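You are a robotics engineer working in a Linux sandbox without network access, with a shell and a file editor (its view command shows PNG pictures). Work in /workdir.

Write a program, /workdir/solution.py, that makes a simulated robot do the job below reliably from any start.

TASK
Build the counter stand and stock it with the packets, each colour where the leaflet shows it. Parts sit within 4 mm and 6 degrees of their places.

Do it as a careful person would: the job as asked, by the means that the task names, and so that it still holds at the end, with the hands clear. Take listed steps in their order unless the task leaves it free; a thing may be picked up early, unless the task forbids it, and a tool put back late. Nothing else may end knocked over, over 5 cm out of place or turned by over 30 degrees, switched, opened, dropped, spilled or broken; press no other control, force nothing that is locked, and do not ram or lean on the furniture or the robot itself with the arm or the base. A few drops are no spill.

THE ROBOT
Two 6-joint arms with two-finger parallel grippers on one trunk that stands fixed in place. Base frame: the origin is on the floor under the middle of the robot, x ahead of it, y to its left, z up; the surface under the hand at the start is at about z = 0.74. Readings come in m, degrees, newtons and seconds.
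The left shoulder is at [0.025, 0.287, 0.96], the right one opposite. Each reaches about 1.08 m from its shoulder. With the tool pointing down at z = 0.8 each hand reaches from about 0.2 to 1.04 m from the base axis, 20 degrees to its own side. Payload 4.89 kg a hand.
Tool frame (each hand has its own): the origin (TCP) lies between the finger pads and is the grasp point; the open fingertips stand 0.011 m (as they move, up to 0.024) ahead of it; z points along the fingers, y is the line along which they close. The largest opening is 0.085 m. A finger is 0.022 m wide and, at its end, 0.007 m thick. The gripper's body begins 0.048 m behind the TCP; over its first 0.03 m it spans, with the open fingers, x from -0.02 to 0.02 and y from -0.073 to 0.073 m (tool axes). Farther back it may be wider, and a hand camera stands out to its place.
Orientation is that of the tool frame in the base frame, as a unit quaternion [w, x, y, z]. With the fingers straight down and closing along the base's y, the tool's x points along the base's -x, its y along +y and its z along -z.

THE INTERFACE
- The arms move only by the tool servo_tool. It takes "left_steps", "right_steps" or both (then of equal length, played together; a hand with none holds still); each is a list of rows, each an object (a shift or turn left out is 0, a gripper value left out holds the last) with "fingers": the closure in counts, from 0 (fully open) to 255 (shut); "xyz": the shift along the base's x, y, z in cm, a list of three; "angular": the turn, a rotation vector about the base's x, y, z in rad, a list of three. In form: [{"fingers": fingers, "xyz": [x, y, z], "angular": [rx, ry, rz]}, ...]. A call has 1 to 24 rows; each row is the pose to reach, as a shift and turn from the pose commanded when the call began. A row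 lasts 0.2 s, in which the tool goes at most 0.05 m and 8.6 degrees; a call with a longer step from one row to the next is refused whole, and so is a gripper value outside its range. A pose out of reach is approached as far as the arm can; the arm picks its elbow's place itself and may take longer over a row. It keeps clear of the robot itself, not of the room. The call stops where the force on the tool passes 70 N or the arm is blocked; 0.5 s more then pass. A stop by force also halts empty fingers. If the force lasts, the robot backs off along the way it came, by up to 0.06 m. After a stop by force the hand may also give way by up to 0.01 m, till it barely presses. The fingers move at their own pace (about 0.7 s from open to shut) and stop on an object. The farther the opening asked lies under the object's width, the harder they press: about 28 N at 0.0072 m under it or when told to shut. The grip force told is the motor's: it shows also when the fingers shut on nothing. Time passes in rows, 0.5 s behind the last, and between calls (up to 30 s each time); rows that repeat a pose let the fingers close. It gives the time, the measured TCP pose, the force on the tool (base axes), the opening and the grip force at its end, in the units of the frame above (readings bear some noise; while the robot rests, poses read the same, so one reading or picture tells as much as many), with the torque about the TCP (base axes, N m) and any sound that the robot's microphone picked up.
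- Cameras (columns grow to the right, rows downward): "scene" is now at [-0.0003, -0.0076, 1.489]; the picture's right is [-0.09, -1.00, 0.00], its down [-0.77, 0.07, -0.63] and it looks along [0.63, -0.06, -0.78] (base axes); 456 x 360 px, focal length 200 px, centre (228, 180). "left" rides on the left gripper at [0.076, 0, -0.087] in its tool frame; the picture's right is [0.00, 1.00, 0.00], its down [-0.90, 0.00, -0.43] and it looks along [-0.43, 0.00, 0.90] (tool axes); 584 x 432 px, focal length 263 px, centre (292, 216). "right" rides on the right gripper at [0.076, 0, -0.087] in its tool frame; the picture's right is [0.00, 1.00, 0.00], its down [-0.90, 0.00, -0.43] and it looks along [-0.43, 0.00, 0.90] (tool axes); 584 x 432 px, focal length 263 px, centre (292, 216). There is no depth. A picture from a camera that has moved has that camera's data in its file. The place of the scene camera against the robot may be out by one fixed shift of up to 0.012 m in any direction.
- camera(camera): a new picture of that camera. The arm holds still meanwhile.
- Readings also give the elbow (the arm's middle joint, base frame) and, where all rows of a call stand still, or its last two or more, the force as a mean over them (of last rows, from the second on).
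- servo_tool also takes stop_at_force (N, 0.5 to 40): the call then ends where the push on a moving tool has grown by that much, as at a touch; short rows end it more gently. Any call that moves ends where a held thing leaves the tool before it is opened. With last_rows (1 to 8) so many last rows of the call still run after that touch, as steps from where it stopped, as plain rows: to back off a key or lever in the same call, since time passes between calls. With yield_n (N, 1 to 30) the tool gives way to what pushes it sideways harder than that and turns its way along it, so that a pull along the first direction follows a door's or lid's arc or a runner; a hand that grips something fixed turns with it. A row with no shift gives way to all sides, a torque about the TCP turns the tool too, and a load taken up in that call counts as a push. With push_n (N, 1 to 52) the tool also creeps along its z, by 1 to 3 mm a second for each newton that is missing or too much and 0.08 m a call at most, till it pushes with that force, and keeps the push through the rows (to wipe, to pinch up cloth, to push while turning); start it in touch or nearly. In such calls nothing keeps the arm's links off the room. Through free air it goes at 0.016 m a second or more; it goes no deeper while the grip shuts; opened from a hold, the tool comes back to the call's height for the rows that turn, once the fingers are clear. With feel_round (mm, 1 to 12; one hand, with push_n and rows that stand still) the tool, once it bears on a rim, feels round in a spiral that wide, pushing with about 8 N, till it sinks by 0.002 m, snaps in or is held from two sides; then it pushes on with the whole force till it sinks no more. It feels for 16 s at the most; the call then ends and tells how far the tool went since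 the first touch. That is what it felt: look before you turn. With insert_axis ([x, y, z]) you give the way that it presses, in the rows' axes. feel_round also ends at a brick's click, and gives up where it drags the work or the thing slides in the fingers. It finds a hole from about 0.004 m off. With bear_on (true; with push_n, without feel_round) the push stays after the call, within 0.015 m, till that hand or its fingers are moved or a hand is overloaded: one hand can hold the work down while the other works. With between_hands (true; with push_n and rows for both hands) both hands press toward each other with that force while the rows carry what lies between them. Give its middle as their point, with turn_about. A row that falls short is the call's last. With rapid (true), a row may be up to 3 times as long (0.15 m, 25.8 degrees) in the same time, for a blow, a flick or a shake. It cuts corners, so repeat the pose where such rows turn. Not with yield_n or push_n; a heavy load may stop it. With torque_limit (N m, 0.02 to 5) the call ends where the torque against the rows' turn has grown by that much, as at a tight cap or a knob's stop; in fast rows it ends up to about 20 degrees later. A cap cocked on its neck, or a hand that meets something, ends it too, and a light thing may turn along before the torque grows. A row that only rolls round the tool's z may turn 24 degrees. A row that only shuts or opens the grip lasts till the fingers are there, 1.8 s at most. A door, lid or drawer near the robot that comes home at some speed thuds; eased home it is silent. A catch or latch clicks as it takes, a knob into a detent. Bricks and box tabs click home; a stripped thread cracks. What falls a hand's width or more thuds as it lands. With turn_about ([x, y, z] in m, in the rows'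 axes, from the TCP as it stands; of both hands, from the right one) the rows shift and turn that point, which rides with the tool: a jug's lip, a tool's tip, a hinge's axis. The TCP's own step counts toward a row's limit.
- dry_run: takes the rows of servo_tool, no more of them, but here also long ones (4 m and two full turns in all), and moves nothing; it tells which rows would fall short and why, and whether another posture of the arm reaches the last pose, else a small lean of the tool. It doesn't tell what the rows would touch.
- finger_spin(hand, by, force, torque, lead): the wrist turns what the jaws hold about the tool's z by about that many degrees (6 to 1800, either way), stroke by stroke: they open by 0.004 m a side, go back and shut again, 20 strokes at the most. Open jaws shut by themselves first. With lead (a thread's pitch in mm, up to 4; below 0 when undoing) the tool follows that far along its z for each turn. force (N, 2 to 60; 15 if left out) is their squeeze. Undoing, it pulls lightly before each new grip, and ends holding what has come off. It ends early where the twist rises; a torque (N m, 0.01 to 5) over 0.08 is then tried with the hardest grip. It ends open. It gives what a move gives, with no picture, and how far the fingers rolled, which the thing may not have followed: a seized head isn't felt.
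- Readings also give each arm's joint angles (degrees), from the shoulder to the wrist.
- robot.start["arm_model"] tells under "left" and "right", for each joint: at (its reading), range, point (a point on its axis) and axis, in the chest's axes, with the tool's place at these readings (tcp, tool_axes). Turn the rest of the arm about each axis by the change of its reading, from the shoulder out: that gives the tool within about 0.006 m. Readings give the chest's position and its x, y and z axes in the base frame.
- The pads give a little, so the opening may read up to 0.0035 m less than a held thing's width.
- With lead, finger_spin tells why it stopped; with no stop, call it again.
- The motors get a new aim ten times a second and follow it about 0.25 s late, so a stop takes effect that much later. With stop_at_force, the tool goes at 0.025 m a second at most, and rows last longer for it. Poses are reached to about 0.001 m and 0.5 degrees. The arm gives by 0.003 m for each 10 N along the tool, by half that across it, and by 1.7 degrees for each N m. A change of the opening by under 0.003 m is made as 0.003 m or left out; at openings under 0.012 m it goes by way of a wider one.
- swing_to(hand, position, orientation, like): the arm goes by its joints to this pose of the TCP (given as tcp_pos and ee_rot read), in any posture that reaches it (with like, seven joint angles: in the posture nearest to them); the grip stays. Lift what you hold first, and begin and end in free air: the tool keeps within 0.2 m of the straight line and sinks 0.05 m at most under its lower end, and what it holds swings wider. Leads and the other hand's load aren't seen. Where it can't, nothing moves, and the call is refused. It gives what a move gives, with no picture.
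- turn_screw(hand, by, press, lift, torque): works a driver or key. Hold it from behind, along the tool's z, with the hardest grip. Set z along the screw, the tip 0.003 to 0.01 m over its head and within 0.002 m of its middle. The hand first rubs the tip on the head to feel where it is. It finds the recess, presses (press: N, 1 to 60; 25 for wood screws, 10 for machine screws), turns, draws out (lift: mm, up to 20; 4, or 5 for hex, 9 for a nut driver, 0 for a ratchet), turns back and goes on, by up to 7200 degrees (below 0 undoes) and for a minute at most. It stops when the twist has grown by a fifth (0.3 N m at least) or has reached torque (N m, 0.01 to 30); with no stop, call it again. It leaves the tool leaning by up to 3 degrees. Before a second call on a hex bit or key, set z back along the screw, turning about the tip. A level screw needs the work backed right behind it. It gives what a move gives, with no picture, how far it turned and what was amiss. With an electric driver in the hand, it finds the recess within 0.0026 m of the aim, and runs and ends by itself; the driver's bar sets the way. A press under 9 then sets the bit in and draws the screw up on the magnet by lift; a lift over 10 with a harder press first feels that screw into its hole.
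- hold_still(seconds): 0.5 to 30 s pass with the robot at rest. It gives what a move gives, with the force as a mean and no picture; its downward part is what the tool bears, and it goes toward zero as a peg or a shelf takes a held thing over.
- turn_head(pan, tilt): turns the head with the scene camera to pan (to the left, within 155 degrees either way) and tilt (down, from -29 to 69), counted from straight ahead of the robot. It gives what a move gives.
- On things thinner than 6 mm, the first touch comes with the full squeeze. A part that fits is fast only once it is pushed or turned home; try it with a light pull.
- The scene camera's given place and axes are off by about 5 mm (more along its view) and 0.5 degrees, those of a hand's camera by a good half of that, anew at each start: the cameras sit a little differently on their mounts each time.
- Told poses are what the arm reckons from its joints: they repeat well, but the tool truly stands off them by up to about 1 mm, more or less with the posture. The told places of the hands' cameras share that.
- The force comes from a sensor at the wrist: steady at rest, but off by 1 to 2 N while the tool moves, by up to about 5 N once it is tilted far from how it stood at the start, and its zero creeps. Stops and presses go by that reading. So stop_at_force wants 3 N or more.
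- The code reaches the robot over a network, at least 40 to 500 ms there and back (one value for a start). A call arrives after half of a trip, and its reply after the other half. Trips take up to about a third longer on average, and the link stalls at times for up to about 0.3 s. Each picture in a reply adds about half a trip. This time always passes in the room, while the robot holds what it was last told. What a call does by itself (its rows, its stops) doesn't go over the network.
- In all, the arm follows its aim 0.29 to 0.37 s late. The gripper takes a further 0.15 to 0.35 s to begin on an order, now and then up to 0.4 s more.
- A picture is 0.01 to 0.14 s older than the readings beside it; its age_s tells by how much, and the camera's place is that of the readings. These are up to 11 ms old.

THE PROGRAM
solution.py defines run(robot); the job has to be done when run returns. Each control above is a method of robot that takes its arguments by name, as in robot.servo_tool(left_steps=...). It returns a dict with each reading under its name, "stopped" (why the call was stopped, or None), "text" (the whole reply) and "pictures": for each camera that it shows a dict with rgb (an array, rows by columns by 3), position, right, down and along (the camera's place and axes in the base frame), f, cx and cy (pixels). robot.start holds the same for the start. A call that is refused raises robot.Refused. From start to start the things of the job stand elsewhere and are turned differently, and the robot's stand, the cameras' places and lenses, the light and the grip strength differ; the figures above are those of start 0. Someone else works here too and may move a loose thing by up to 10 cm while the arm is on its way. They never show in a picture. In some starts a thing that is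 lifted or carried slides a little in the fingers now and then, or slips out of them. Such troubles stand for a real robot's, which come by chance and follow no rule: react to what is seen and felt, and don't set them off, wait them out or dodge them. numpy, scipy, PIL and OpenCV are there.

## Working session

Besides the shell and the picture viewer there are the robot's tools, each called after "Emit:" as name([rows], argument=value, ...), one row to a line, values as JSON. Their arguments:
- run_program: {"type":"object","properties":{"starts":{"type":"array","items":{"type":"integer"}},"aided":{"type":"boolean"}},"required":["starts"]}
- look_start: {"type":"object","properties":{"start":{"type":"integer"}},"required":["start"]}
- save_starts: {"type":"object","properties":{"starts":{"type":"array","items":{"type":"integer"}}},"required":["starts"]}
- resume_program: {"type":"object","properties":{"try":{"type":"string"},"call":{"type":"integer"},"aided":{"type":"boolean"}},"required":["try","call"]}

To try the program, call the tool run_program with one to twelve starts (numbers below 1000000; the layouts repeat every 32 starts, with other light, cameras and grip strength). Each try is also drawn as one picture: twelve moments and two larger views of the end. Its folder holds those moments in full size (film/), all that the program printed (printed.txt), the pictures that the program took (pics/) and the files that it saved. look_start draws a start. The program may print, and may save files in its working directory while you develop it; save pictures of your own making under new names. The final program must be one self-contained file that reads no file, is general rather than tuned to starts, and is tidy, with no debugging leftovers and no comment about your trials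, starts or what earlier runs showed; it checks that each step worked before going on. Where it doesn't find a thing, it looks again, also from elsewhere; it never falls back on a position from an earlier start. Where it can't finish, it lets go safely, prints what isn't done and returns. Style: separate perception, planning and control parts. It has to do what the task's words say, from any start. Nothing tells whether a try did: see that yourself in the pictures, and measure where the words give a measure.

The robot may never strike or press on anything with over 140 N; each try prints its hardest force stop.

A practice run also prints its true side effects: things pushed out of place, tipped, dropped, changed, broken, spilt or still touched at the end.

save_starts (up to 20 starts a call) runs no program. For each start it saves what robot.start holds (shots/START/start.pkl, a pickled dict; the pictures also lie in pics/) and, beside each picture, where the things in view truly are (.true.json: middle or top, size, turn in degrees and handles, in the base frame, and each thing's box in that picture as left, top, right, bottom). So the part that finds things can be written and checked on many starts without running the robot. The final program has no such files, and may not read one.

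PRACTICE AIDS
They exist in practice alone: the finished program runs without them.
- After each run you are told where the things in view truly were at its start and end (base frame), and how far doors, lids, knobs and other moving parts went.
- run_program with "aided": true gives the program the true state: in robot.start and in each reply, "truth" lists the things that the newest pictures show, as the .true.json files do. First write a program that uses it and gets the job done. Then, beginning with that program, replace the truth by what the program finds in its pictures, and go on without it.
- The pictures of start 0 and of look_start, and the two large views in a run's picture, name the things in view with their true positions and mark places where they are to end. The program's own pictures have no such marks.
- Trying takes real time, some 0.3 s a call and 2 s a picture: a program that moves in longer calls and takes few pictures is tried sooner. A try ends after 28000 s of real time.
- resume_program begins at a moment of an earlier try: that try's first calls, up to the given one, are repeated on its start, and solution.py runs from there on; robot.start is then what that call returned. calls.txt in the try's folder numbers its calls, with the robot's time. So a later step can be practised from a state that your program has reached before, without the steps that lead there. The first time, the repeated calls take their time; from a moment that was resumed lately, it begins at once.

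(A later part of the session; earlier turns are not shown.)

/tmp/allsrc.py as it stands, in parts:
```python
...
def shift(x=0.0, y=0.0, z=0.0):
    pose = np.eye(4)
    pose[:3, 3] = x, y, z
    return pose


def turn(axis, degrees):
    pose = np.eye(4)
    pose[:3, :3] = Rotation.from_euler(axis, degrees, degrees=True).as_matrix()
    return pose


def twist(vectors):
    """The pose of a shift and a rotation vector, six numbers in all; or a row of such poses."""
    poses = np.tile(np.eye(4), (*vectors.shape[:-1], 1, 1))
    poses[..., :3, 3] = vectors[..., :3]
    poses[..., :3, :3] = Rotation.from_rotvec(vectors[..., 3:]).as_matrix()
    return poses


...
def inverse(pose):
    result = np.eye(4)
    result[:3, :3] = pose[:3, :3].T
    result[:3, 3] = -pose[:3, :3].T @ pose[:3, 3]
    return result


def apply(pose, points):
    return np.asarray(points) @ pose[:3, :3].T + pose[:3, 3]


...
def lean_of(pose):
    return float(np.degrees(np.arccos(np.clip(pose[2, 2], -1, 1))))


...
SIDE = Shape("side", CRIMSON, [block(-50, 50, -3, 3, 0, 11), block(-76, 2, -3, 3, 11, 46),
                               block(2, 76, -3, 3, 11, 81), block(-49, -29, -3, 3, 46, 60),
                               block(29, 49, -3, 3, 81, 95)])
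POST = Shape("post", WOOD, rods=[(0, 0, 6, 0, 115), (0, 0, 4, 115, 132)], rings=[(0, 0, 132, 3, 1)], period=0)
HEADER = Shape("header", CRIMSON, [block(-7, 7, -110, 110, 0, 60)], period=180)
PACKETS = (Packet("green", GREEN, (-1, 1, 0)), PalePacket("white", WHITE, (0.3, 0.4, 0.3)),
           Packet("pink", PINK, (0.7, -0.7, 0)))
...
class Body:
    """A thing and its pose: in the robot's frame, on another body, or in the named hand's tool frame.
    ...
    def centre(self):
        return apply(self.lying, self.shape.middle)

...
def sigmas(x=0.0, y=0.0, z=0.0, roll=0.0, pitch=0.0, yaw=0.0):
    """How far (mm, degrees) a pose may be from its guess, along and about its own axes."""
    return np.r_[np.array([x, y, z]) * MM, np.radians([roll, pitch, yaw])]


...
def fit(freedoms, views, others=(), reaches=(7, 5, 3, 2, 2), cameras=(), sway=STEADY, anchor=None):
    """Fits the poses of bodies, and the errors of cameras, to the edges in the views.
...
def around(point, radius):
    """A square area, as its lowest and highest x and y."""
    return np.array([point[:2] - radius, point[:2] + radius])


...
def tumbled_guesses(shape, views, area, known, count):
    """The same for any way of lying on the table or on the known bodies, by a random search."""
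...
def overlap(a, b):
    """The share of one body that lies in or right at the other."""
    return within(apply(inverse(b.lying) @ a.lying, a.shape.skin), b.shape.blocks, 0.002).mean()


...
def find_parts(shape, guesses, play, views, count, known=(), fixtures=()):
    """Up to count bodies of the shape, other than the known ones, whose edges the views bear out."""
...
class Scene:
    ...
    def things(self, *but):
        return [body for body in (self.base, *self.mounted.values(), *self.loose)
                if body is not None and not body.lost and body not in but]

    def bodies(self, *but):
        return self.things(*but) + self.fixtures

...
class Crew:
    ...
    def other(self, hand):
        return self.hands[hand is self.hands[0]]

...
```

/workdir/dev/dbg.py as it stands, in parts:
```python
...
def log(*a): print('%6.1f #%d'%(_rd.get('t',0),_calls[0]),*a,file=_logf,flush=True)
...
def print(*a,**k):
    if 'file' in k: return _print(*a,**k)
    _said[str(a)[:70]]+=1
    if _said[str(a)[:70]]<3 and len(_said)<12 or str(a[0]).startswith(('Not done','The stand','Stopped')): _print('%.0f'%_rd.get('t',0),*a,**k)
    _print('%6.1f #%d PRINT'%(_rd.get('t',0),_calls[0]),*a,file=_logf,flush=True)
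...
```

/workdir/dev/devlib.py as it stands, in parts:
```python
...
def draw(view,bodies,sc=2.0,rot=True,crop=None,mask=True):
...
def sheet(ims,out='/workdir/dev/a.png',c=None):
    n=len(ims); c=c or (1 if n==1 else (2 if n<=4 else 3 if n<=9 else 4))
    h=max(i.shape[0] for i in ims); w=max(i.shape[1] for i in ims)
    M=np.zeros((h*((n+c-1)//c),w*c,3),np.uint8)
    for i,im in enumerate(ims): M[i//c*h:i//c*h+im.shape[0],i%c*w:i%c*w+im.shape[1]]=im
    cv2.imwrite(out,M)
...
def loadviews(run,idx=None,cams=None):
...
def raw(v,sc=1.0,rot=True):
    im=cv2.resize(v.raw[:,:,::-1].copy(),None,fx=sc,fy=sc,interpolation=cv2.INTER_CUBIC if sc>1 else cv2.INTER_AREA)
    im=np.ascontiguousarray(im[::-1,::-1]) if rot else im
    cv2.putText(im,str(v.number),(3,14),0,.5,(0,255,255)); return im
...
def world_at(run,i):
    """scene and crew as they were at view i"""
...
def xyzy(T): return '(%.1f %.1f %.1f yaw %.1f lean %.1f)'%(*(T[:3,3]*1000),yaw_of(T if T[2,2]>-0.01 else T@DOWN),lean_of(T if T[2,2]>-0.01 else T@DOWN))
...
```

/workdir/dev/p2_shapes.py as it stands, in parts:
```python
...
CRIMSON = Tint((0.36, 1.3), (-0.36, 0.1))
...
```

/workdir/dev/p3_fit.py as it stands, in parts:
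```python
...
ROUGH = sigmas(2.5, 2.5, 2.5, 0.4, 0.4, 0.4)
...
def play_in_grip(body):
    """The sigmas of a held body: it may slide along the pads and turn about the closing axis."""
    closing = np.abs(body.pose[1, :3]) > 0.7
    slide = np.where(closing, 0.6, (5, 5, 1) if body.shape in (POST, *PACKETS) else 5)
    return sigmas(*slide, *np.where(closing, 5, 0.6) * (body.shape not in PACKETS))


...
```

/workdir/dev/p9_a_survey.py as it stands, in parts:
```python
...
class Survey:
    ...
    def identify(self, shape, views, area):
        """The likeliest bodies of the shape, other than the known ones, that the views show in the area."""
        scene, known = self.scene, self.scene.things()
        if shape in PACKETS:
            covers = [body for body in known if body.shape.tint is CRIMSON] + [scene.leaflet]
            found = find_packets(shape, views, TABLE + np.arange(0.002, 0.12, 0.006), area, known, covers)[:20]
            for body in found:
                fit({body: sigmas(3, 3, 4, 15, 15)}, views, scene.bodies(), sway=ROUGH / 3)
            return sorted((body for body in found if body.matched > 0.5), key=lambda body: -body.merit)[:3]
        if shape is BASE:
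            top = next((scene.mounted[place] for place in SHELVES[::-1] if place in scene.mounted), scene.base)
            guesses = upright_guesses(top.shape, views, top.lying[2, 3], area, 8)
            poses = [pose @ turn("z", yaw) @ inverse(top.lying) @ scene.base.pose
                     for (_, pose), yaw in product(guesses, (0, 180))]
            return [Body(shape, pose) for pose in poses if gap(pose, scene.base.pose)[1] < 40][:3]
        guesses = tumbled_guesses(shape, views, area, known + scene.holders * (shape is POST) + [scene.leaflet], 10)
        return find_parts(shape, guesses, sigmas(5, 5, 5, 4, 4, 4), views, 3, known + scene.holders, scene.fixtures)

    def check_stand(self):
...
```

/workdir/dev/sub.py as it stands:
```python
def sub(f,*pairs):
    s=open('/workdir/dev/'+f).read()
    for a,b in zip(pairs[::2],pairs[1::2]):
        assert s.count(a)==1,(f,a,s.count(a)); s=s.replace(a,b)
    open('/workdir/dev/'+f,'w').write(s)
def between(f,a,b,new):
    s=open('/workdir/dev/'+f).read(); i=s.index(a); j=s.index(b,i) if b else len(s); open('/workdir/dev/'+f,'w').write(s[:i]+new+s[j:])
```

View /workdir/dev/a.png

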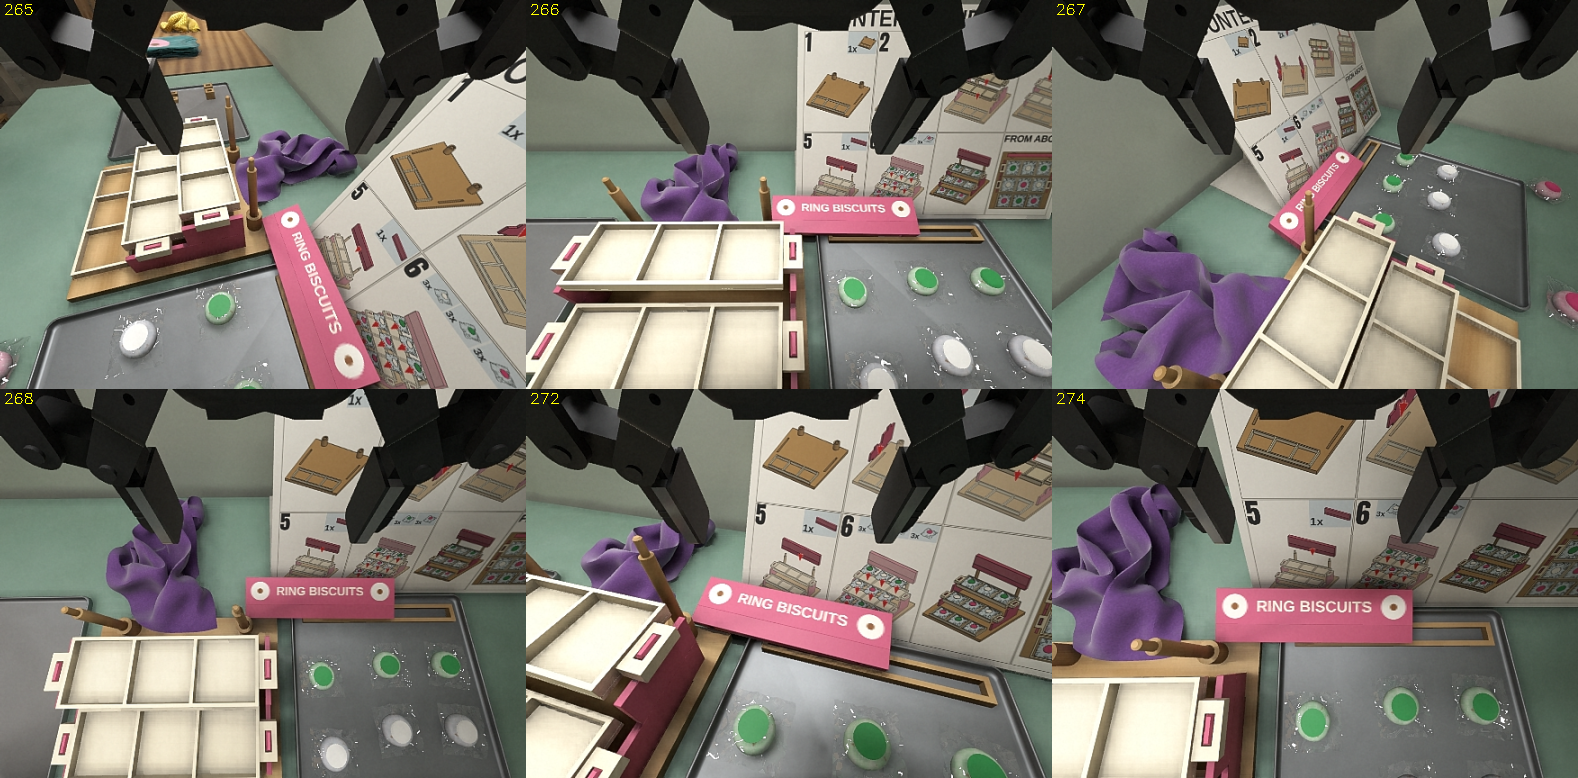

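```bash
cd /workdir/dev; cat p4_find.py; sed -n '205,222p' p2_shapes.py
```

```text
# =====================================================================================
# Perception, second part: finding the table and the parts.
# =====================================================================================

TABLE_SIZE = np.array([0.8, 1.23])
CELL = 0.002
LAYER = 0.006


def find_table(view):
    """The near right corner of the table top, or None: its outline has green inside and none outside."""
    origin, step, band = np.array([0.0, -1.2]), 0.005, 10
    share, shown = view.flattened(view.tinted(TABLE_GREEN), shift(*origin, TABLE), (280, 460), step)
    inside = np.pad(np.zeros(np.round(TABLE_SIZE / step).astype(int) - 2 * band, np.float32), band, constant_values=1)
    scores = cv2.matchTemplate(share * shown, np.pad(inside, band, constant_values=-1), cv2.TM_CCORR) / inside.sum()
    cell = np.array(np.unravel_index(scores.argmax(), scores.shape))
    return origin + step * (cell + band) if scores.max() > 0.35 else None


def around(point, radius):
    """A square area, as its lowest and highest x and y."""
    return np.array([point[:2] - radius, point[:2] + radius])


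def evidence(view, shape, known=()):
    """How well each pixel suits a further body of the shape, and which pixels count.

    Known things of its colour are blanked out; but before the base a post still shows as a narrow bright strip.
    """
    share, covers = view.tinted(shape.tint), [body for body in known if body.shape.tint in (shape.tint, None)]
    for base in [body for body in covers if body.shape is BASE]:
        width = int(0.0125 * view.focal / np.linalg.norm(view.pose[:3, 3] - base.centre)) | 1
        ridges = cv2.morphologyEx(np.log(view.image[..., 0] + 6), cv2.MORPH_TOPHAT, np.ones((width, width)))
        share = share * np.clip(ridges / 0.07, view.free_of([base]), 1)
        covers[covers.index(base)] = Body(BASE_RIMS, base.pose)
    return share, view.free_of(covers)


def occupancy(views, signs, corner, cells):
    """For a level grid, how much the evidence of the views agrees that each point belongs to a body."""
    flats = [view.flattened(share, shift(*corner), cells, CELL, mask) for view, (share, mask) in zip(views, signs)]
    share, shown = (np.array(column) for column in zip(*flats))
    count = shown.sum(0)
    mean = (share * shown).sum(0) / np.maximum(count, 1)
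    least = np.where(shown, share, 1).min(0)
    sure = np.minimum(0.4 + 0.3 * count, 1) if len(views) > 1 else 1
    return np.where(count > 0, sure * (mean + least) / 2, 0.3).astype(np.float32)


def template(shape, rest):
    """Points well inside the resting shape, and points just beside it."""
    core = np.concatenate([lattice(*(np.array([low, high]) + np.minimum((high - low) / 2, 0.005) * [[1], [-1]]), 0.01)
                           for low, high in shape.blocks])
    halo = lattice(shape.bounds[0] - 0.01, shape.bounds[1] + 0.01, 0.007)
    halo = apply(rest, halo[~within(halo, shape.blocks, 0.007) & within(halo, shape.blocks, 0.013)])
    core = apply(rest, core)
    low, high = core[:, 2].min(), core[:, 2].max()
    halo = halo[(halo[:, 2] > low - 0.005) & (halo[:, 2] < high + (0.015 if high - low > 0.02 else 0.005))]
    draw = np.random.default_rng(0)
    far = np.linalg.norm(halo[:, :2] - core[:, :2].mean(0), axis=1) ** 4
    return core[draw.permutation(len(core))[:90]], halo[draw.choice(len(halo), 90, p=far / far.sum())]


def upright_guesses(shape, views, floor, area, count):
    """The scores and poses, upright on the floor within the area, that the colours suit best."""
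    pad = int(np.linalg.norm(np.abs(shape.bounds).max(0) + 0.02) / CELL)
    spots = np.ceil((area[1] - area[0]) / CELL).astype(int)
    stride = 1 if shape is POST else 2
    signs = [evidence(view, shape) for view in views]

    @cache
    def layer(index):
        return occupancy(views, signs, (*(area[0] - pad * CELL), TABLE + index * LAYER), spots + 2 * pad)

    def mean_at(points):
        cells = np.round((points - TABLE * UP) / [CELL, CELL, LAYER]).astype(int) + [pad, pad, 0]
        return sum(layer(k)[i:i + spots[0]:stride, j:j + spots[1]:stride] for i, j, k in cells) / len(cells)

    core, halo = template(shape, shift(z=floor))
    yaws = np.arange(0, max(shape.period, 1), 4)
    scores = np.array([mean_at(apply(turn("z", yaw), core)) - 0.8 * mean_at(apply(turn("z", yaw), halo))
                       for yaw in yaws])
    peaks = (scores == maximum_filter(scores, (7, 9, 9), mode=("wrap", "nearest", "nearest"))) & (scores > 0.15)
    found = [(scores[k, i, j], upright(*(area[0] + CELL * stride * np.array([i, j])), floor, yaws[k]))
             for k, i, j in np.argwhere(peaks)]
    return sorted(found, key=lambda guess: -guess[0])[:count]


def relief(bodies, corner, cells):
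    """For a level grid, about how high the bodies rise over the table."""
    points = np.concatenate([apply(body.lying, lattice(*corners, 0.02)) for body in bodies
                             for corners in body.shape.blocks]) - corner
    spots = np.round(points[:, :2] / CELL).astype(int)
    inside, heights = ((spots >= 0) & (spots < cells)).all(1), np.zeros(cells)
    np.maximum.at(heights, tuple(spots[inside].T), points[inside, 2])
    return maximum_filter(heights, 15)


def tumbled_guesses(shape, views, area, known, count):
    """The same for any way of lying on the table or on the known bodies, by a random search."""
    draw = np.random.default_rng(0)
    flat = min(RESTS[shape], key=lambda rest: apply(rest, shape.middle)[2])
    flat = moved(flat, *-apply(flat, shape.middle))
    core, halo = template(shape, flat)
    points = np.concatenate([core, halo])
    corner, steps = np.r_[area[0], TABLE], np.array([CELL, CELL, LAYER / 2])
    signs, cells = [evidence(view, shape, known) for view in views], np.ceil((area[1] - area[0]) / CELL).astype(int)
    volume = np.stack([occupancy(views, signs, corner + height * UP, cells)
                       for height in np.arange(0, 0.2, steps[2])], -1)
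    ground = relief(known, corner, cells) / steps[2]

    def score(poses):
        spots = (poses[:, :3, :3] @ points.T + poses[:, :3, 3:] - corner[:, None]) / steps[:, None]
        values = map_coordinates(volume, spots.swapaxes(0, 1), order=1)
        x, y, z = spots[:, :, :len(core)].swapaxes(0, 1)
        afloat = (z - map_coordinates(ground, (x, y), order=0)).min(1) - 10
        amiss = np.maximum(-z.min(1), 0) + np.maximum(afloat, 0)
        return values[:, :len(core)].mean(1) - 0.8 * values[:, len(core):].mean(1) - 0.05 * amiss

    size = 24000
    poses = np.tile(np.eye(4), (size, 1, 1))
    tilts = draw.normal(size=(size, 2)) * draw.choice([3, 15, 90], (size, 1)) + 180 * draw.integers(2, size=(size, 2))
    poses[:, :3, :3] = Rotation.from_euler("xyz", np.c_[tilts, draw.uniform(0, 360, size)], degrees=True).as_matrix()
    weights = np.maximum(volume - 0.3, 1e-3).ravel().astype(float) ** 3
    voxels = np.array(np.unravel_index(draw.choice(volume.size, size, p=weights / weights.sum()), volume.shape)).T
    poses[:, :3, 3] = corner + steps * voxels - dot(poses[:, :3, :3], draw.choice(core, size)[:, None, :])
    poses = poses[np.argsort(-score(poses))[:400]]
    scores = score(poses)
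    for scale in np.geomspace(1, 0.08, 160):
        rivals = poses @ twist(scale * sigmas(10, 10, 6, 10, 10, 12) * draw.normal(size=(len(poses), 6)))
        rival_scores = score(rivals)
        better = rival_scores > scores
        poses[better], scores[better] = rivals[better], rival_scores[better]
    found = []
    for index in np.argsort(-scores):
        pose = poses[index] @ flat
        skin = apply(pose, shape.skin)
        if len(found) < count and all(cdist(skin, apply(other, shape.skin)).min(1).max() > 0.02 for _, other in found):
            found.append((scores[index], pose))
    return found


def overlap(a, b):
    """The share of one body that lies in or right at the other."""
    return within(apply(inverse(b.lying) @ a.lying, a.shape.skin), b.shape.blocks, 0.002).mean()


def print_height(body, views):
    """How much paler the upper half of the header's faces is than the lower, where there is no print."""
    total = 0.0
    for view in views:
        face = 0.007 * np.sign(apply(inverse(body.lying), view.pose[:3, 3])[0])
        upper = lattice(np.array([face, -0.1, 0.036]), np.array([face, 0.1, 0.048]), 0.004)
        pixels = np.array([view.project(apply(body.lying, spots)) for spots in (upper, upper - 0.024 * UP)])
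        redness = hues(view.sample(pixels))[0]
        total += (redness[1] - redness[0])[view.shows(pixels[0]) & view.shows(pixels[1])].sum()
    return total


def right_way_round(body, play, views, others):
    """The body, or one of its look-alikes if that suits the views better."""
    rivals = [Body(body.shape, body.pose @ turned) for turned in look_alikes(body.shape)]
    for rival in rivals:
        fit({rival: play}, views, others, sway=ROUGH)
    return max([body, *rivals], key=lambda one: print_height(one, views) if one.shape is HEADER else one.merit)


def by_its_ends(post, views, known):
    """The post's pose, slid along itself or turned end over end to suit the width that the views show along it."""
    stations, slides = np.arange(-50, 183), np.arange(-35, 36)
    along = stations - slides[:, None]
    profiles = np.interp([along, 132 - along], (-1, 1, 114, 116, 131, 133), (0, 1, 1, 0.62, 0.62, 0))
    misfits = 0.03 * np.abs(slides) + [[0], [1]]
    for view in views:
        x, y, _ = apply(inverse(post.pose), view.pose[:3, 3])
        strip = post.pose @ turn("z", np.degrees(np.arctan2(y, x))) @ turn("y", -90) @ shift(stations[0] * MM, -0.011)
        image, mask = evidence(view, POST, known)
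        share, shown = view.flattened(image, strip, (len(stations), 23), MM, mask)
        widths, seen = share.sum(1), shown.all(1)
        shaft = widths[seen & (np.abs(stations - 66) < 45)]
        if len(shaft) > 15 and np.median(shaft) > 8:
            misfits = misfits + np.abs(profiles - widths / np.median(shaft))[..., seen].sum(-1)
    flipped, slide = np.unravel_index(misfits.argmin(), misfits.shape)
    return post.pose @ shift(z=slides[slide] * MM) @ (look_alikes(POST)[0] if flipped else np.eye(4))


def find_parts(shape, guesses, play, views, count, known=(), fixtures=()):
    """Up to count bodies of the shape, other than the known ones, whose edges the views bear out."""
    tried, found, others = [], [], [*known, *fixtures]
    for score, pose in guesses:
        body = Body(shape, pose)
        if all(overlap(body, other) < 0.5 for other in known):
            fit({body: play}, views, others, sway=ROUGH)
            if body.seen > 40:
                tried.append((body.matched + score, body))
    for merit, body in sorted(tried, key=lambda entry: -entry[0]):
        apart = all(overlap(body, other) < 0.4 for other in [*found, *known])
        if len(found) < count and apart and merit > (1.23 if shape is POST else 0.95):
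            found.append(right_way_round(body, play, views, others))
    return [body for body in found if body.matched > 0.35]
def resting(shape, axis, *angles):
    """The shape's poses after these turns, resting on z = 0 with its middle over the origin."""
    poses = [turn(axis, angle) @ shift(*-shape.middle) for angle in angles]
    return [moved(pose, z=-apply(pose, shape.skin)[:, 2].min()) for pose in poses]


def look_alikes(shape):
    """The turns about its middle after which the shape is easily mistaken for itself."""
    turns = {BASE: [turn("z", angle) for angle in (90, 180, 270)]}
    turns |= dict.fromkeys((SHELF, POST, HEADER), [turn("x", 180)])
    return [shift(*shape.middle) @ turned @ shift(*-shape.middle) for turned in turns.get(shape, ())]


RESTS = {shape: resting(shape, "x", 0) for shape in (SHELF, *PACKETS)} | {
    SIDE: resting(SIDE, "x", 90, -90), POST: resting(POST, "x", 90),
    HEADER: resting(HEADER, "y", 0, 90, -90) + resting(HEADER, "x", 90, -90)}
```

```bash
cd /workdir/runs; python3 - <<'E'
import glob,re,numpy as np
for f in sorted(glob.glob('/workdir/runs/0[2-3]*/log.txt')):
    for l in open(f):
        m=re.search(r'^ *([\d.]+) .*wide (\[.*?\]) [\d.]+s (\w+) (left|right) .* by \[(.*?)\] seen (\d+) m ([\d.]+)',l)
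        if m:
            b=np.array(m[5].split(),float)
            if np.abs(b[:3]).max()>9 or np.abs(b[3:]).max()>8: print(f.split('/')[3],m[1],m[2],m[3],b.round(0),m[6],m[7])
E
grep -n -B1 -A6 'def merit' /workdir/dev/p3_fit.py; grep -n -A62 '^def fit(' /workdir/dev/p3_fit.py
```

```text
021_start100 395.3 [58] side [ 8.  2. -4.  1. 16.  1.] 92 0.80
021_start75 102.5 [15] side [ -6.   0. -33.   0.   4.   0.] 106 0.86
021_start97 132.6 [24] side [  2.  -0. -26.   0.  -1.  -0.] 97 0.87
021_start99 96.2 [15, 16] side [ -7.  -0. -27.   0.  -0.  -0.] 269 0.85
022_start102 396.3 [62, 63] post [ 1. 30. -1. 10. -1. -1.] 109 0.70
022_start102 401.1 [64, 65] post [ 1.  9. -0. 11. -0. -0.] 105 0.89
022_start102 477.9 [72] post [-1. 25.  2.  6.  1.  1.] 62 0.69
022_start102 486.5 [73, 74] post [ 0. 23. -0. 21. -0. -0.] 127 0.78
022_start102 565.8 [83] post [-1. 21. -1. -0.  1.  1.] 66 0.70
022_start102 589.1 [85, 86] post [ 0. 41.  5. 34. -0. -0.] 140 0.76
025_start106 415.8 [76] post [ -0. -15.   2. -20.   0.  -0.] 62 0.95
025_start106 428.8 [77, 78] post [-0. 16.  7. 19. -0.  0.] 120 0.83
025_start106 1458.9 [203, 204] header [-0. 18. -0. -0. -0.  0.] 156 0.97
025_start107 813.5 [122] post [  0. -22.  26. -14.  -0.   0.] 51 0.76
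025_start107 827.4 [123, 124] post [-0. 16.  1.  8. -0.  0.] 118 0.91
025_start107 929.5 [135] post [ -2. -18. -12. -11.   1.  -0.] 74 0.91
025_start107 944.6 [136, 137] post [-0. 15.  2. 10.  0. -0.] 140 0.83
030_start111 958.3 [177] post [  7.  -0. -10.   0.  -8.   0.] 56 0.98
030_start111 1249.5 [235] post [ 0.  3. 16.  7. -0. -0.] 37 0.76
030_start111 1265.0 [236, 237] post [ 0. -5. -1. -8. -0.  0.] 109 0.73
030_start112 549.7 [104] post [ 0. -0. 16.  9.  0.  0.] 61 0.95
030_start112 568.9 [105, 106] post [-0. -2. -9. -8.  0.  0.] 120 0.87
030_start112 726.4 [133] post [  6.  -0. -17.  -0.  -6.  -0.] 60 0.95
030_start113 497.4 [93] post [  6.  -0. -17.  -0.  -7.  -0.] 60 0.93
030_start113 596.3 [109] post [ -1. -50.  23. -35.  -0.   0.] 50 0.52
030_start113 610.8 [110, 111] post [-1. 59.  1. 37. -1. -0.] 156 0.45
030_start113 617.8 [112, 113] post [ -1.  19. -16.  10.  -1.  -0.] 122 0.52
030_start113 639.5 [122] post [ -1. -31.  26. -34.   0.  -0.] 47 0.60
030_start113 919.6 [165, 166] post [ -0.  46. -12.  19.  -0.  -0.] 56 0.27
030_start113 937.4 [168, 169] post [ 1. -9. -0.  7.  0. -0.] 138 0.21
030_start113 1032.6 [175] post [ -0. -62.  69. -47.  -0.   0.] 10 0.10
167-    @property
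168:    def merit(self):
169-        """How much the last fit spoke for the pose."""
170-        return self.seen * (self.matched - 0.4)
171-
172-    @property
173-    def lying(self):
174-        """The pose in the robot's frame, of a body that isn't held."""
276:def fit(freedoms, views, others=(), reaches=(7, 5, 3, 2, 2), cameras=(), sway=STEADY, anchor=None):
277-    """Fits the poses of bodies, and the errors of cameras, to the edges in the views.
278-
279-    freedoms maps each body to its sigmas; sway is how far the told pose of each view but the
280-    anchor may be out. Each body is left with the count of its samples in view and the share
281-    of them that met an edge.
282-    """
283-    bodies = list(freedoms)
284-    everything = bodies + [other for other in others if other not in freedoms]
285-    column = {thing: slice(6 * i, 6 * i + 6) for i, thing in enumerate(bodies + list(cameras) + list(views))}
286-    prior = np.concatenate([freedoms[body] for body in bodies] + [sigmas(3, 3, 3, 0.5, 0.5, 0.5)] * len(cameras)
287-                           + [sway * (view is not anchor) for view in views])
288-    stiffness = 1 / np.maximum(prior, 1e-8) ** 2
289-    start = {body: body.pose for body in bodies} | {camera: camera.error for camera in cameras}
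290-    told = {view: view.told for view in views}
291-    state = np.zeros(len(prior))
292-    for reach in reaches:
293-        matches = [(body, view, match_edges(body, view, everything, reach)) for view in views for body in bodies]
294-        for _ in range(3):
295-            normal, slope = np.diag(stiffness), stiffness * state
296-            tally = {body: np.zeros(2) for body in bodies}
297-            for body, view, match in (entry for entry in matches if entry[2] is not None):
298-                errors, changes = edge_errors(match, body, view)
299-                changes[view] = changes[view.camera]
300-                things = [thing for thing in changes if thing in column]
301-                places = np.r_[tuple(column[thing] for thing in things)]
302-                rows = np.hstack([changes[thing] for thing in things])
303-                weights = match.weights / (1 + (errors / (0.25 * reach)) ** 2)
304-                normal[np.ix_(places, places)] += rows.T @ (rows * weights[:, None])
305-                slope[places] += rows.T @ (errors * weights)
306-                tally[body] += len(errors), ((np.abs(errors) < 1.2) & (match.weights > 0.15)).sum()
307-            state = state - np.linalg.solve(normal, slope)
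308-            for body in bodies:
309-                body.pose = start[body] @ twist(state[column[body]])
310-            for camera in cameras:
311-                camera.error = start[camera] @ twist(state[column[camera]])
312-            for view in views:
313-                view.told = told[view] @ twist(state[column[view]])
314-    for view in views:
315-        view.told = told[view]
316-    for body in bodies:
317-        body.seen, body.matched = int(tally[body][0]), tally[body][1] / max(tally[body][0], 1)
318-
319-
320-def fit_widely(body, play, views, others, **options):
321-    """Fits one body; if much of it meets no edge, again from scattered guesses, and keeps the best.
322-
323-    The guesses for a held body are slid along the pads and swung about the grasp point.
324-    """
325-    def outcome(pose):
326-        body.pose = pose
327-        fit({body: play}, views, others, **options)
328-        return body.merit, body.pose, body.seen, body.matched
329-
330-    start, scatter = body.pose, np.random.default_rng(0).normal(size=(40, 6))
331-    best = outcome(start)
332-    if body.seen > 20 and body.matched < 0.8:
333-        swings = body.holder is not None and body.shape not in PACKETS
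334-        guesses = twist(sigmas(10, 0, 10, 0, 15) * scatter) @ start if swings else start @ twist(2 * play * scatter)
335-        rival = max(map(outcome, guesses), key=lambda result: result[0])
336-        if rival[0] > best[0] + 0.12 * best[2]:
337-            best = rival
338-    _, body.pose, body.seen, body.matched = best
```

```bash
cd /workdir/dev; cat t_seek.py; cat > /tmp/h1.py <<'E'
exec(open('/workdir/dev/devlib.py').read())
run='030:111'
scene,crew,v=world_at(run,272)
V,c=loadviews(run,list(range(265,275)))
h=[b for b in scene.loose if b.shape is HEADER][0]
others=scene.bodies(h)
T=shift(.825,-.222,.770)@turn('z',-1)@turn('y',70)@shift(*-HEADER.middle)
for idx in ([265,266,267,268],[269,270,271],[272,273,274]):
    vs=[V[i] for i in idx]
    b=Body(HEADER,T); fit({b:sigmas(4,4,3,3,3,3)},vs,others); print(idx,xyzy(b.pose),b.centre,b.seen,b.matched,b.merit)
h.lost=True
vs=[V[i] for i in (265,266,267,268)]
area=np.clip(around(np.array([.79,-.14]),0.27),*scene.area)
for known in (scene.things()+[scene.leaflet],scene.things()):
    G=tumbled_guesses(HEADER,vs,area,known,10)
    print([(round(s,2),(apply(p,HEADER.middle)*1000).round(),round(lean_of(p))) for s,p in G])
    F=find_parts(HEADER,G,sigmas(5,5,5,4,4,4),vs,3,scene.things()+scene.holders,scene.fixtures)
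    print([((b.centre*1000).round(),round(lean_of(b.pose)),b.seen,round(b.matched,2)) for b in F])
E
python3 /tmp/h1.py
```

```text
exec(open('/workdir/dev/devlib.py').read())
import re
def cases(pat,what='post'):
    for d in sorted(glob.glob('/workdir/runs/%s/log.txt'%pat)):
        run=d.split('/')[3].replace('_start',':'); L=open(d).read().split('\n'); seen=set()
        for i,l in enumerate(L):
            m=re.search(r'find %s \[([\d, ]+)\]'%what,l)
            if m and any('SEEK' in x for x in L[max(0,i-20):i]) and len(m[1].split(','))<=4: yield run,eval(m[1]+',')
            if run.startswith('029') and 'DROP' in l:
                idx=[int(x.split('view')[1].split()[0]) for x in L[i:] if ' view ' in x][:4]; yield run,idx
TN={'post':'sign post','side':'stepped side','shelf':'pocket shelf','header':'header sign'}
if __name__=='__main__':
  what=sys.argv[1]; shape={'post':POST,'side':SIDE,'shelf':SHELF,'header':HEADER}[what]; ims=[]
  for pat in sys.argv[2:]:
    done=set()
    for run,idx in cases(pat,what):
        scene,crew,v=world_at(run,idx[-1]); V,_=loadviews(run,idx); views=list(V.values())
        T={tuple(t['centre']):t for v in views for t in v.truth or [] if t['name']==TN[what]}
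        known=[b for b in scene.things() if b.shape is shape]
        T=[t for t in T.values() if all(np.linalg.norm(b.centre-t['centre'])>.012 for b in known)]
        key=(run,str([t['centre'] for t in T]),len(scene.mounted))
        if key in done: continue
        done.add(key)
        c=np.array(T[-1]['centre']) if T else scene.base.centre
        t0=time.time(); F=Survey(crew).identify(shape,views,np.clip(around(c+[.04,.03,0],.27),*scene.area))
        print(run,idx[0],len(scene.mounted),[(t['centre'],t['tilt']) for t in T],'->',[('%.0f'%(1000*min([np.linalg.norm(b.centre-t['centre']) for t in T] or [9])),'%.2f'%b.matched) for b in F],'%.1fs'%(time.time()-t0),flush=True)
[265, 266, 267, 268] (796.8 -221.5 759.6 yaw -0.2 lean 71.2) [ 0.83 -0.22  0.77] 433 0.9607390300230947 242.79999999999998
[269, 270, 271] (797.0 -221.1 759.4 yaw -0.3 lean 71.0) [ 0.83 -0.22  0.77] 346 0.9479768786127167 189.6
[272, 273, 274] (797.4 -221.1 761.5 yaw -0.5 lean 75.5) [ 0.83 -0.22  0.77] 352 0.7897727272727273 137.2
[(np.float64(0.84), array([ 808., -241.,  766.]), 28), (np.float64(0.84), array([ 803., -240.,  779.]), 169), (np.float64(0.83), array([ 810., -249.,  780.]), 134), (np.float64(0.81), array([ 807., -227.,  771.]), 158), (np.float64(0.8), array([ 797., -221.,  842.]), 94), (np.float64(0.8), array([ 805., -249.,  793.]), 45), (np.float64(0.8), array([ 792., -213.,  840.]), 107), (np.float64(0.79), array([ 807., -219.,  782.]), 167), (np.float64(0.79), array([ 802., -241.,  795.]), 17), (np.float64(0.79), array([ 813., -221.,  761.]), 136)]
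[(array([ 819., -222.,  752.]), 136, 259, np.float64(0.78)), (array([ 802., -224.,  781.]), 20, 325, np.float64(0.54)), (array([ 812., -252.,  774.]), 139, 383, np.float64(0.42))]
[(np.float64(0.84), array([ 806., -237.,  769.]), 26), (np.float64(0.83), array([ 802., -229.,  779.]), 11), (np.float64(0.83), array([ 806., -227.,  771.]), 12), (np.float64(0.8), array([ 807., -226.,  778.]), 34), (np.float64(0.8), array([ 820., -219.,  776.]), 113), (np.float64(0.79), array([ 809., -249.,  779.]), 135), (np.float64(0.78), array([ 814., -221.,  764.]), 38), (np.float64(0.77), array([ 809., -224.,  776.]), 41), (np.float64(0.74), array([ 806., -224.,  784.]), 141), (np.float64(0.74), array([ 808., -261.,  766.]), 159)]
[(array([ 826., -222.,  769.]), 71, 435, np.float64(0.92)), (array([ 808., -224.,  782.]), 148, 351, np.float64(0.58))]
```

```bash
cd /workdir/dev; mkdir -p bak24; cp p*.py bak24/; python3 - <<'E'
exec(open('/workdir/dev/sub.py').read())
between('p3_fit.py','def fit_widely(','def play_in_grip(','''def fit_best(body, guesses, play, views, others, least_match=0.0, **options):
    """Fits one body; if much of it meets no edge, again from the guesses, and keeps a clearly better outcome."""
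    def outcome(pose):
        body.pose = pose
        fit({body: play}, views, others, **options)
        return body.merit, body.pose, body.seen, body.matched

    best = outcome(body.pose)
    if body.seen > 20 and body.matched < 0.8:
        rival = max(map(outcome, guesses), key=lambda result: result[0])
        if rival[0] > best[0] + 0.12 * best[2] and rival[3] > least_match:
            best = rival
    _, body.pose, body.seen, body.matched = best


def fit_widely(body, play, views, others, **options):
    """Fits a body that may be well off its pose; a held one may have slid along the pads and swung between them."""
    if body.holder is not None and body.shape not in PACKETS:
        fit_best(body, twist(sigmas(10, 0, 10, 0, 15) * SCATTER) @ body.pose, play, views, others, 0.65, **options)
    else:
        fit_best(body, body.pose @ twist(2 * play * SCATTER), play, views, others, **options)


def fit_tumbled(body, views, others):
    """Fits a body whose pose is but roughly known, from guesses scattered about the best one so far."""
    middle = shift(*body.shape.middle)
    spans = (body.shape.skin - body.shape.middle).var(0)
    play = np.r_[1, 1, 1, 0.8 / np.sqrt(spans.sum() - spans)]
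    for spread, scatter in ((0.012, SCATTER), (0.012, -SCATTER), (0.007, SCATTER)):
        guesses = body.pose @ middle @ twist(spread * play * scatter) @ inverse(middle)
        fit_best(body, guesses, 0.005 * play, views, others, sway=ROUGH)


''')
E
grep -n -E '^(ROUGH|STEADY)' p3_fit.py
```

```text
272:ROUGH = sigmas(2.5, 2.5, 2.5, 0.4, 0.4, 0.4)
273:STEADY = sigmas(0.4, 0.4, 0.4, 0.08, 0.08, 0.08)
```

```bash
cd /workdir/dev; python3 - <<'E'
exec(open('/workdir/dev/sub.py').read())
sub('p3_fit.py','STEADY = sigmas(0.4, 0.4, 0.4, 0.08, 0.08, 0.08)\n','STEADY = sigmas(0.4, 0.4, 0.4, 0.08, 0.08, 0.08)\nSCATTER = np.random.default_rng(0).normal(size=(40, 6))\n')
sub('p9_a_survey.py','''        return find_parts(shape, guesses, sigmas(5, 5, 5, 4, 4, 4), views, 3, known + scene.holders, scene.fixtures)
''','''        found = find_parts(shape, guesses, sigmas(5, 5, 5, 4, 4, 4), views, 3, known + scene.holders, scene.fixtures)
        if shape is not POST:
            for body in found:
                fit_tumbled(body, views, scene.bodies())
            found.sort(key=lambda body: -body.merit)
        return [body for body in found if all(overlap(body, other) < 0.4 for other in known)]
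''')
E
for w in header side shelf; do echo $w; timeout 550 python3 t_seek.py $w '02*' '03*' '01[4-9]*' > /tmp/seek_$w.txt 2>&1 & done; wait; cat /tmp/seek_header.txt /tmp/seek_side.txt /tmp/seek_shelf.txt | cut -c1-170
```

```text
header
side
shelf
025:104 149 6 [([0.955, -0.263, 0.774], 0)] -> [('1', '0.93')] 4.4s
025:104 180 6 [([0.955, -0.262, 0.774], 0)] -> [('1', '0.90'), ('1', '0.90'), ('1', '0.90')] 12.5s
025:106 134 6 [([0.722, -0.375, 0.765], 83)] -> [('1', '0.93'), ('1', '0.93'), ('1', '0.93')] 9.4s
025:106 178 6 [([0.431, 0.104, 0.757], 88)] -> [('1', '0.89'), ('1', '0.88'), ('1', '0.85')] 9.3s
025:107 173 6 [([0.795, -0.514, 0.782], 21)] -> [('1', '0.93'), ('1', '0.93')] 6.4s
025:107 189 6 [([0.784, -0.519, 0.759], 105)] -> [('2', '0.96'), ('2', '0.96'), ('2', '0.96')] 6.8s
029:160 14 0 [] -> [] 1.8s
029:161 14 0 [] -> [] 1.8s
029:162 14 0 [] -> [] 1.7s
029:163 14 0 [] -> [] 1.7s
029:164 14 0 [] -> [] 1.7s
030:111 265 6 [([0.825, -0.222, 0.77], 72)] -> [('1', '0.93')] 5.6s
Traceback (most recent call last):
  File "/workdir/dev/t_seek.py", line 17, in <module>
    scene,crew,v=world_at(run,idx[-1]); V,_=loadviews(run,idx); views=list(V.values())
                 ~~~~~~~~^^^^^^^^^^^^^
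  File "<string>", line 105, in world_at
  File "<string>", line 81, in bodies_at
KeyError: 'CLOTH'
021:100 25 1 [([0.578, 0.304, 0.762], 85)] -> [('2', '0.90')] 3.5s
021:100 61 1 [([0.356, 0.504, 0.003], 90)] -> [] 2.1s
021:75 26 1 [([0.662, -0.11, 0.757], 90)] -> [('2', '0.89')] 2.9s
021:82 14 0 [([0.608, 0.243, 0.791], 0)] -> [('0', '0.87')] 2.6s
021:82 26 0 [([0.644, -0.04, 0.757], 88)] -> [('2', '0.88')] 3.6s
021:82 51 1 [([0.681, -0.086, 0.757], 90)] -> [] 3.3s
021:96 15 0 [([0.678, -0.278, 0.761], 85)] -> [('2', '0.89'), ('2', '0.89')] 3.4s
021:97 25 1 [([0.647, 0.128, 0.762], 90)] -> [('2', '0.92')] 3.4s
027:112 27 1 [([0.627, -0.037, 0.79], 0)] -> [('1', '0.81')] 3.4s
029:160 14 0 [] -> [] 2.9s
029:161 14 0 [] -> [] 2.7s
029:162 14 0 [] -> [] 2.8s
029:163 14 0 [] -> [] 2.8s
029:164 14 0 [] -> [] 2.7s
Traceback (most recent call last):
  File "/workdir/dev/t_seek.py", line 17, in <module>
    scene,crew,v=world_at(run,idx[-1]); V,_=loadviews(run,idx); views=list(V.values())
                 ~~~~~~~~^^^^^^^^^^^^^
  File "<string>", line 105, in world_at
  File "<string>", line 81, in bodies_at
KeyError: 'CLOTH'
020:82 35 2 [([0.679, 0.058, 0.751], 0)] -> [('2', '0.93')] 5.5s
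020:82 56 3 [([0.692, 0.162, 0.751], 0)] -> [('3', '0.95'), ('5', '0.92')] 10.8s
020:82 67 3 [([0.69, 0.162, 0.751], 0)] -> [('2', '0.95'), ('2', '0.95')] 10.8s
020:85 34 2 [([0.708, 0.112, 0.751], 0)] -> [('1', '0.88')] 4.7s
020:85 68 2 [([0.727, 0.243, 0.751], 0)] -> [('0', '0.90'), ('3', '0.85')] 14.1s
021:100 47 2 [([0.586, -0.027, 0.788], 27)] -> [('1', '0.98'), ('1', '0.98'), ('1', '0.98')] 3.7s
021:85 35 2 [([0.653, -0.084, 0.791], 13)] -> [('1', '0.95'), ('3', '0.82')] 9.2s
021:85 57 3 [([0.716, 0.177, 0.751], 0)] -> [('1', '0.86')] 3.2s
021:85 68 3 [([0.697, 0.228, 0.751], 0)] -> [('0', '0.87'), ('0', '0.87'), ('3', '0.86')] 6.8s
021:96 55 3 [([0.685, 0.181, 0.751], 0)] -> [('1', '0.88'), ('1', '0.88'), ('1', '0.88')] 7.4s
021:97 45 2 [([0.683, 0.229, 0.751], 0), ([0.684, 0.126, 0.751], 0)] -> [('1', '0.90'), ('1', '0.90')] 3.3s
021:97 65 3 [([0.683, 0.229, 0.751], 0)] -> [('1', '0.91'), ('1', '0.91')] 3.4s
021:99 35 2 [([0.782, 0.201, 0.751], 0)] -> [('1', '0.86')] 3.2s
021:99 57 3 [([0.778, 0.288, 0.751], 0)] -> [('1', '0.85'), ('15', '0.36')] 13.2s
025:107 34 2 [([0.675, -0.003, 0.751], 0)] -> [('1', '0.88'), ('1', '0.88')] 6.8s
025:107 47 2 [([0.692, 0.022, 0.751], 0)] -> [('0', '0.88'), ('3', '0.85')] 6.3s
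029:160 14 0 [] -> [] 2.0s
029:161 14 0 [] -> [] 2.2s
029:162 14 0 [] -> [] 2.4s
029:163 14 0 [] -> [] 2.2s
029:164 14 0 [] -> [] 2.2s
030:111 127 3 [([0.721, 0.04, 0.817], 26)] -> [('1', '0.95'), ('4', '0.87'), ('4', '0.87')] 9.1s
```

```bash
cd /workdir/dev; cat > /tmp/h2.py <<'E'
exec(open('/workdir/dev/devlib.py').read())
run='021:82'
scene,crew,v=world_at(run,54)
V,c=loadviews(run,[51,52,53,54]); vs=list(V.values())
print([(b.shape.name,b.centre.round(3),b.lost) for b in scene.things() if b.shape is SIDE], [p.name for p in scene.mounted])
print([t for t in v.truth if t['name']=='stepped side'])
area=np.clip(around(np.array([.72,-.05]),0.27),*scene.area)
G=tumbled_guesses(SIDE,vs,area,scene.things()+[scene.leaflet],10)
print([(round(s,2),(apply(p,SIDE.middle)*1000).round(),round(lean_of(p))) for s,p in G])
sheet([draw(v,scene.bodies(),1.0) for v in vs],c=2)
E
python3 /tmp/h2.py
```

```text
[('side', array([ 0.68, -0.28,  0.79]), False)] ['right side']
[{'name': 'stepped side', 'centre': [0.679, -0.282, 0.79], 'size': [0.006, 0.152, 0.095], 'yaw': -90.0, 'tilt': 0, 'foot_top_z': [0.743, 0.838]}, {'name': 'stepped side', 'centre': [0.681, -0.086, 0.757], 'size': [0.006, 0.152, 0.095], 'yaw': -112.0, 'tilt': 90, 'foot_top_z': [0.754, 0.76]}]
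[(np.float64(0.98), array([684., -87., 757.]), 93), (np.float64(0.88), array([679., -85., 765.]), 74), (np.float64(0.88), array([681., -87., 753.]), 115), (np.float64(0.82), array([681., -80., 773.]), 51), (np.float64(0.82), array([690., -64., 753.]), 97), (np.float64(0.8), array([687., -91., 761.]), 103), (np.float64(0.8), array([680., -75., 779.]), 34), (np.float64(0.77), array([683., -87., 755.]), 120), (np.float64(0.77), array([687., -89., 758.]), 90), (np.float64(0.76), array([690., -63., 761.]), 70)]
```

View /workdir/dev/a.png

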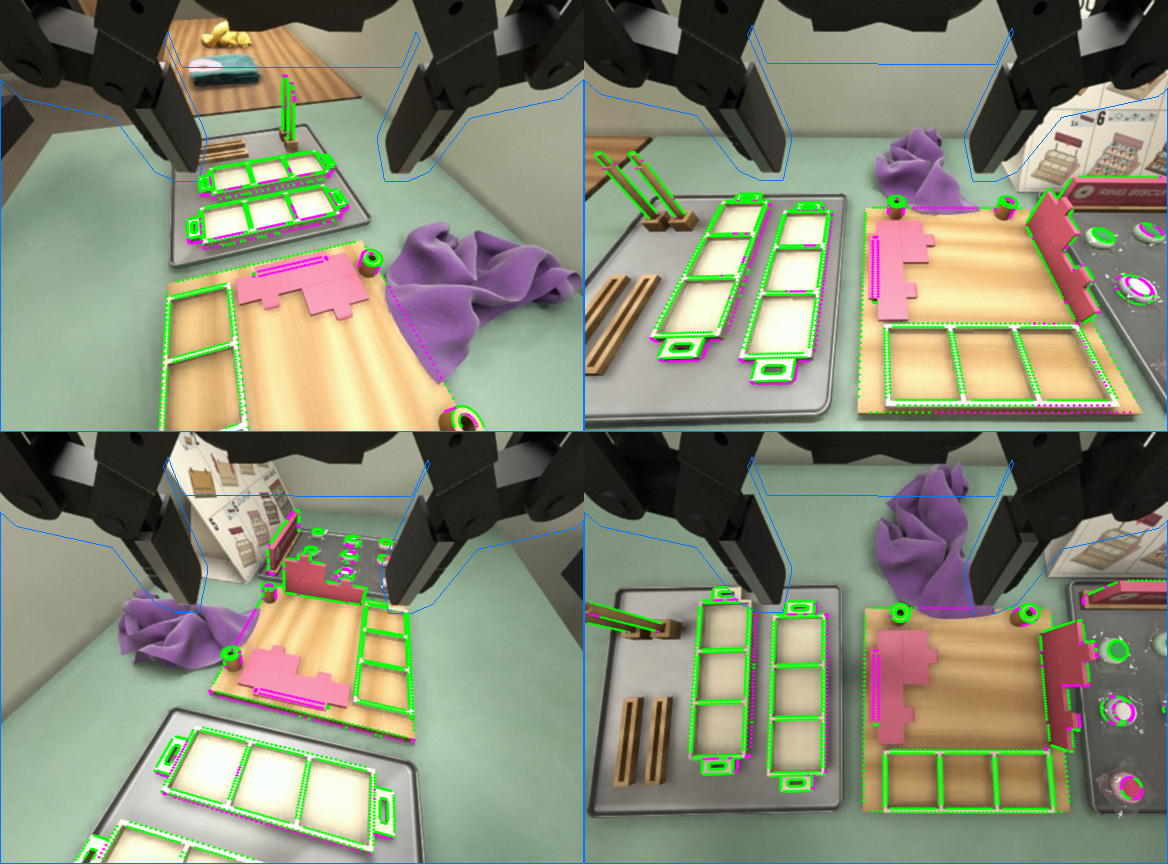

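```bash
cd /workdir/dev; python3 - <<'E'
exec(open('/workdir/dev/sub.py').read())
sub('p4_find.py','''    """The share of one body that lies in or right at the other."""
''','''    """The share of one body that lies in or right at another that it could be mistaken for."""
    if a.shape.tint is CRIMSON and b.shape.tint is not CRIMSON:
        return 0.0
''')
E
python3 t_seek.py side '021*' 2>&1 | cut -c1-170; grep -n -i -E 'napkin|cloth|purple' p*.py | head; sed -n '1,75p' p2_shapes.py
```

```text
021:100 25 1 [([0.578, 0.304, 0.762], 85)] -> [('2', '0.90')] 2.3s
021:100 61 1 [([0.356, 0.504, 0.003], 90)] -> [] 1.6s
021:75 26 1 [([0.662, -0.11, 0.757], 90)] -> [('2', '0.89')] 2.0s
021:82 14 0 [([0.608, 0.243, 0.791], 0)] -> [('0', '0.87')] 1.8s
021:82 26 0 [([0.644, -0.04, 0.757], 88)] -> [('2', '0.88')] 2.0s
021:82 51 1 [([0.681, -0.086, 0.757], 90)] -> [('1', '0.93'), ('1', '0.93')] 2.1s
021:96 15 0 [([0.678, -0.278, 0.761], 85)] -> [('2', '0.89'), ('2', '0.89')] 2.2s
021:97 25 1 [([0.647, 0.128, 0.762], 90)] -> [('2', '0.92')] 2.0s


# =====================================================================================
# The parts. Each frame has z up and, in the finished stand, x pointing to the back.
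# =====================================================================================

def hues(colours):
    """ln(red / green) and ln(green / blue)."""
    r, g, b = np.moveaxis(np.log(np.maximum(colours, 0) + 6), -1, 0)
    return r - g, g - b


@dataclass(frozen=True)
class Tint:
    """A kind of colour: the ranges of both hues, its darkest level, and the level from which it bleaches."""
    red: tuple
    yellow: tuple
    darkest: float = 30
    bleached: float = 999

    def __call__(self, colours):
        """How well each colour fits, from 0 to 1."""
        share = np.clip((colours.max(-1) - self.darkest) / 15, 0, 1)
        for value, (low, high) in zip(hues(colours), (self.red, self.yellow)):
            share = share * np.clip(0.5 + np.minimum(value - low, high - value) / 0.05, 0, 1)
        return np.maximum(share, np.clip((colours.min(-1) - self.bleached) / 10, 0, 1))


WOOD = Tint((-0.02, 0.45), (0.25, 0.9))
CREAM = Tint((0.0, 0.15), (0.085, 0.24), darkest=70, bleached=222)
CRIMSON = Tint((0.36, 1.3), (-0.36, 0.1))
PINK = Tint((0.42, 1.4), (-0.65, -0.17))
GREEN = Tint((-1.3, -0.3), (0.22, 0.9))
WHITE = Tint((-0.06, 0.09), (-0.05, 0.15), darkest=70, bleached=222)
TABLE_GREEN = Tint((-0.25, -0.1), (0.08, 0.24))
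TABLE_HUES = np.array([-0.147, 0.145])

WOOD_LIGHT = np.array([1.0, 0.0, -0.5])
CREAM_LIGHT = np.array([0.15, 0.3, 0.55])


def block(x0, x1, y0, y1, z0, z1):
    """A box given in mm, as its lowest and highest corner in m."""
    return np.sort(np.array([[x0, y0, z0], [x1, y1, z1]], float), axis=0) * MM


def within(points, boxes, margin=0.0):
    if not len(boxes):
        return np.zeros(len(points), bool)
    spots = points[:, None, :]
    return ((spots > boxes[:, 0] - margin) & (spots < boxes[:, 1] + margin)).all(2).any(1)


def lattice(low, high, step):
    """Points that fill a box, corners included, at most a step apart."""
    counts = np.ceil((high - low) / step).astype(int) + 1
    return np.array(list(product(*(np.linspace(a, b, n) for a, b, n in zip(low, high, counts)))))


class Shape:
    """Boxes, holes and upright cylinders of one tint, with sample points along their edges.

    With light, the upper face at each edge is brighter, in that mix of the colour channels,
    than what lies beside it. Without, only the outline counts. Boxes of film show no edges
    and hide nothing. The shape is the same after a turn of period degrees about z.
    """

    def __init__(self, name, tint=None, solids=(), holes=(), rods=(), rings=(), film=(), light=None, period=360):
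        self.name, self.tint, self.light, self.period = name, tint, light, period
        self.solids = np.array(solids).reshape(-1, 2, 3)
        self.holes = np.array(holes).reshape(-1, 2, 3)
        self.rods = np.array(rods, float).reshape(-1, 5) * MM
        self.opaque = np.concatenate([self.solids, self._rod_boxes(0.7)])
        self.blocks = np.concatenate([self.solids, self._rod_boxes(0.9), np.reshape(film, (-1, 2, 3))])
        self.bounds = np.array([self.blocks[:, 0].min(0), self.blocks[:, 1].max(0)])
```

```bash
cd /workdir/dev; python3 - <<'E'
exec(open('/workdir/dev/devlib.py').read())
V,c=loadviews('030:113',[97,100,108,109,110,111])
sheet([raw(v,0.9) for v in V.values()],c=3)
E
```

```text
(no output)
```

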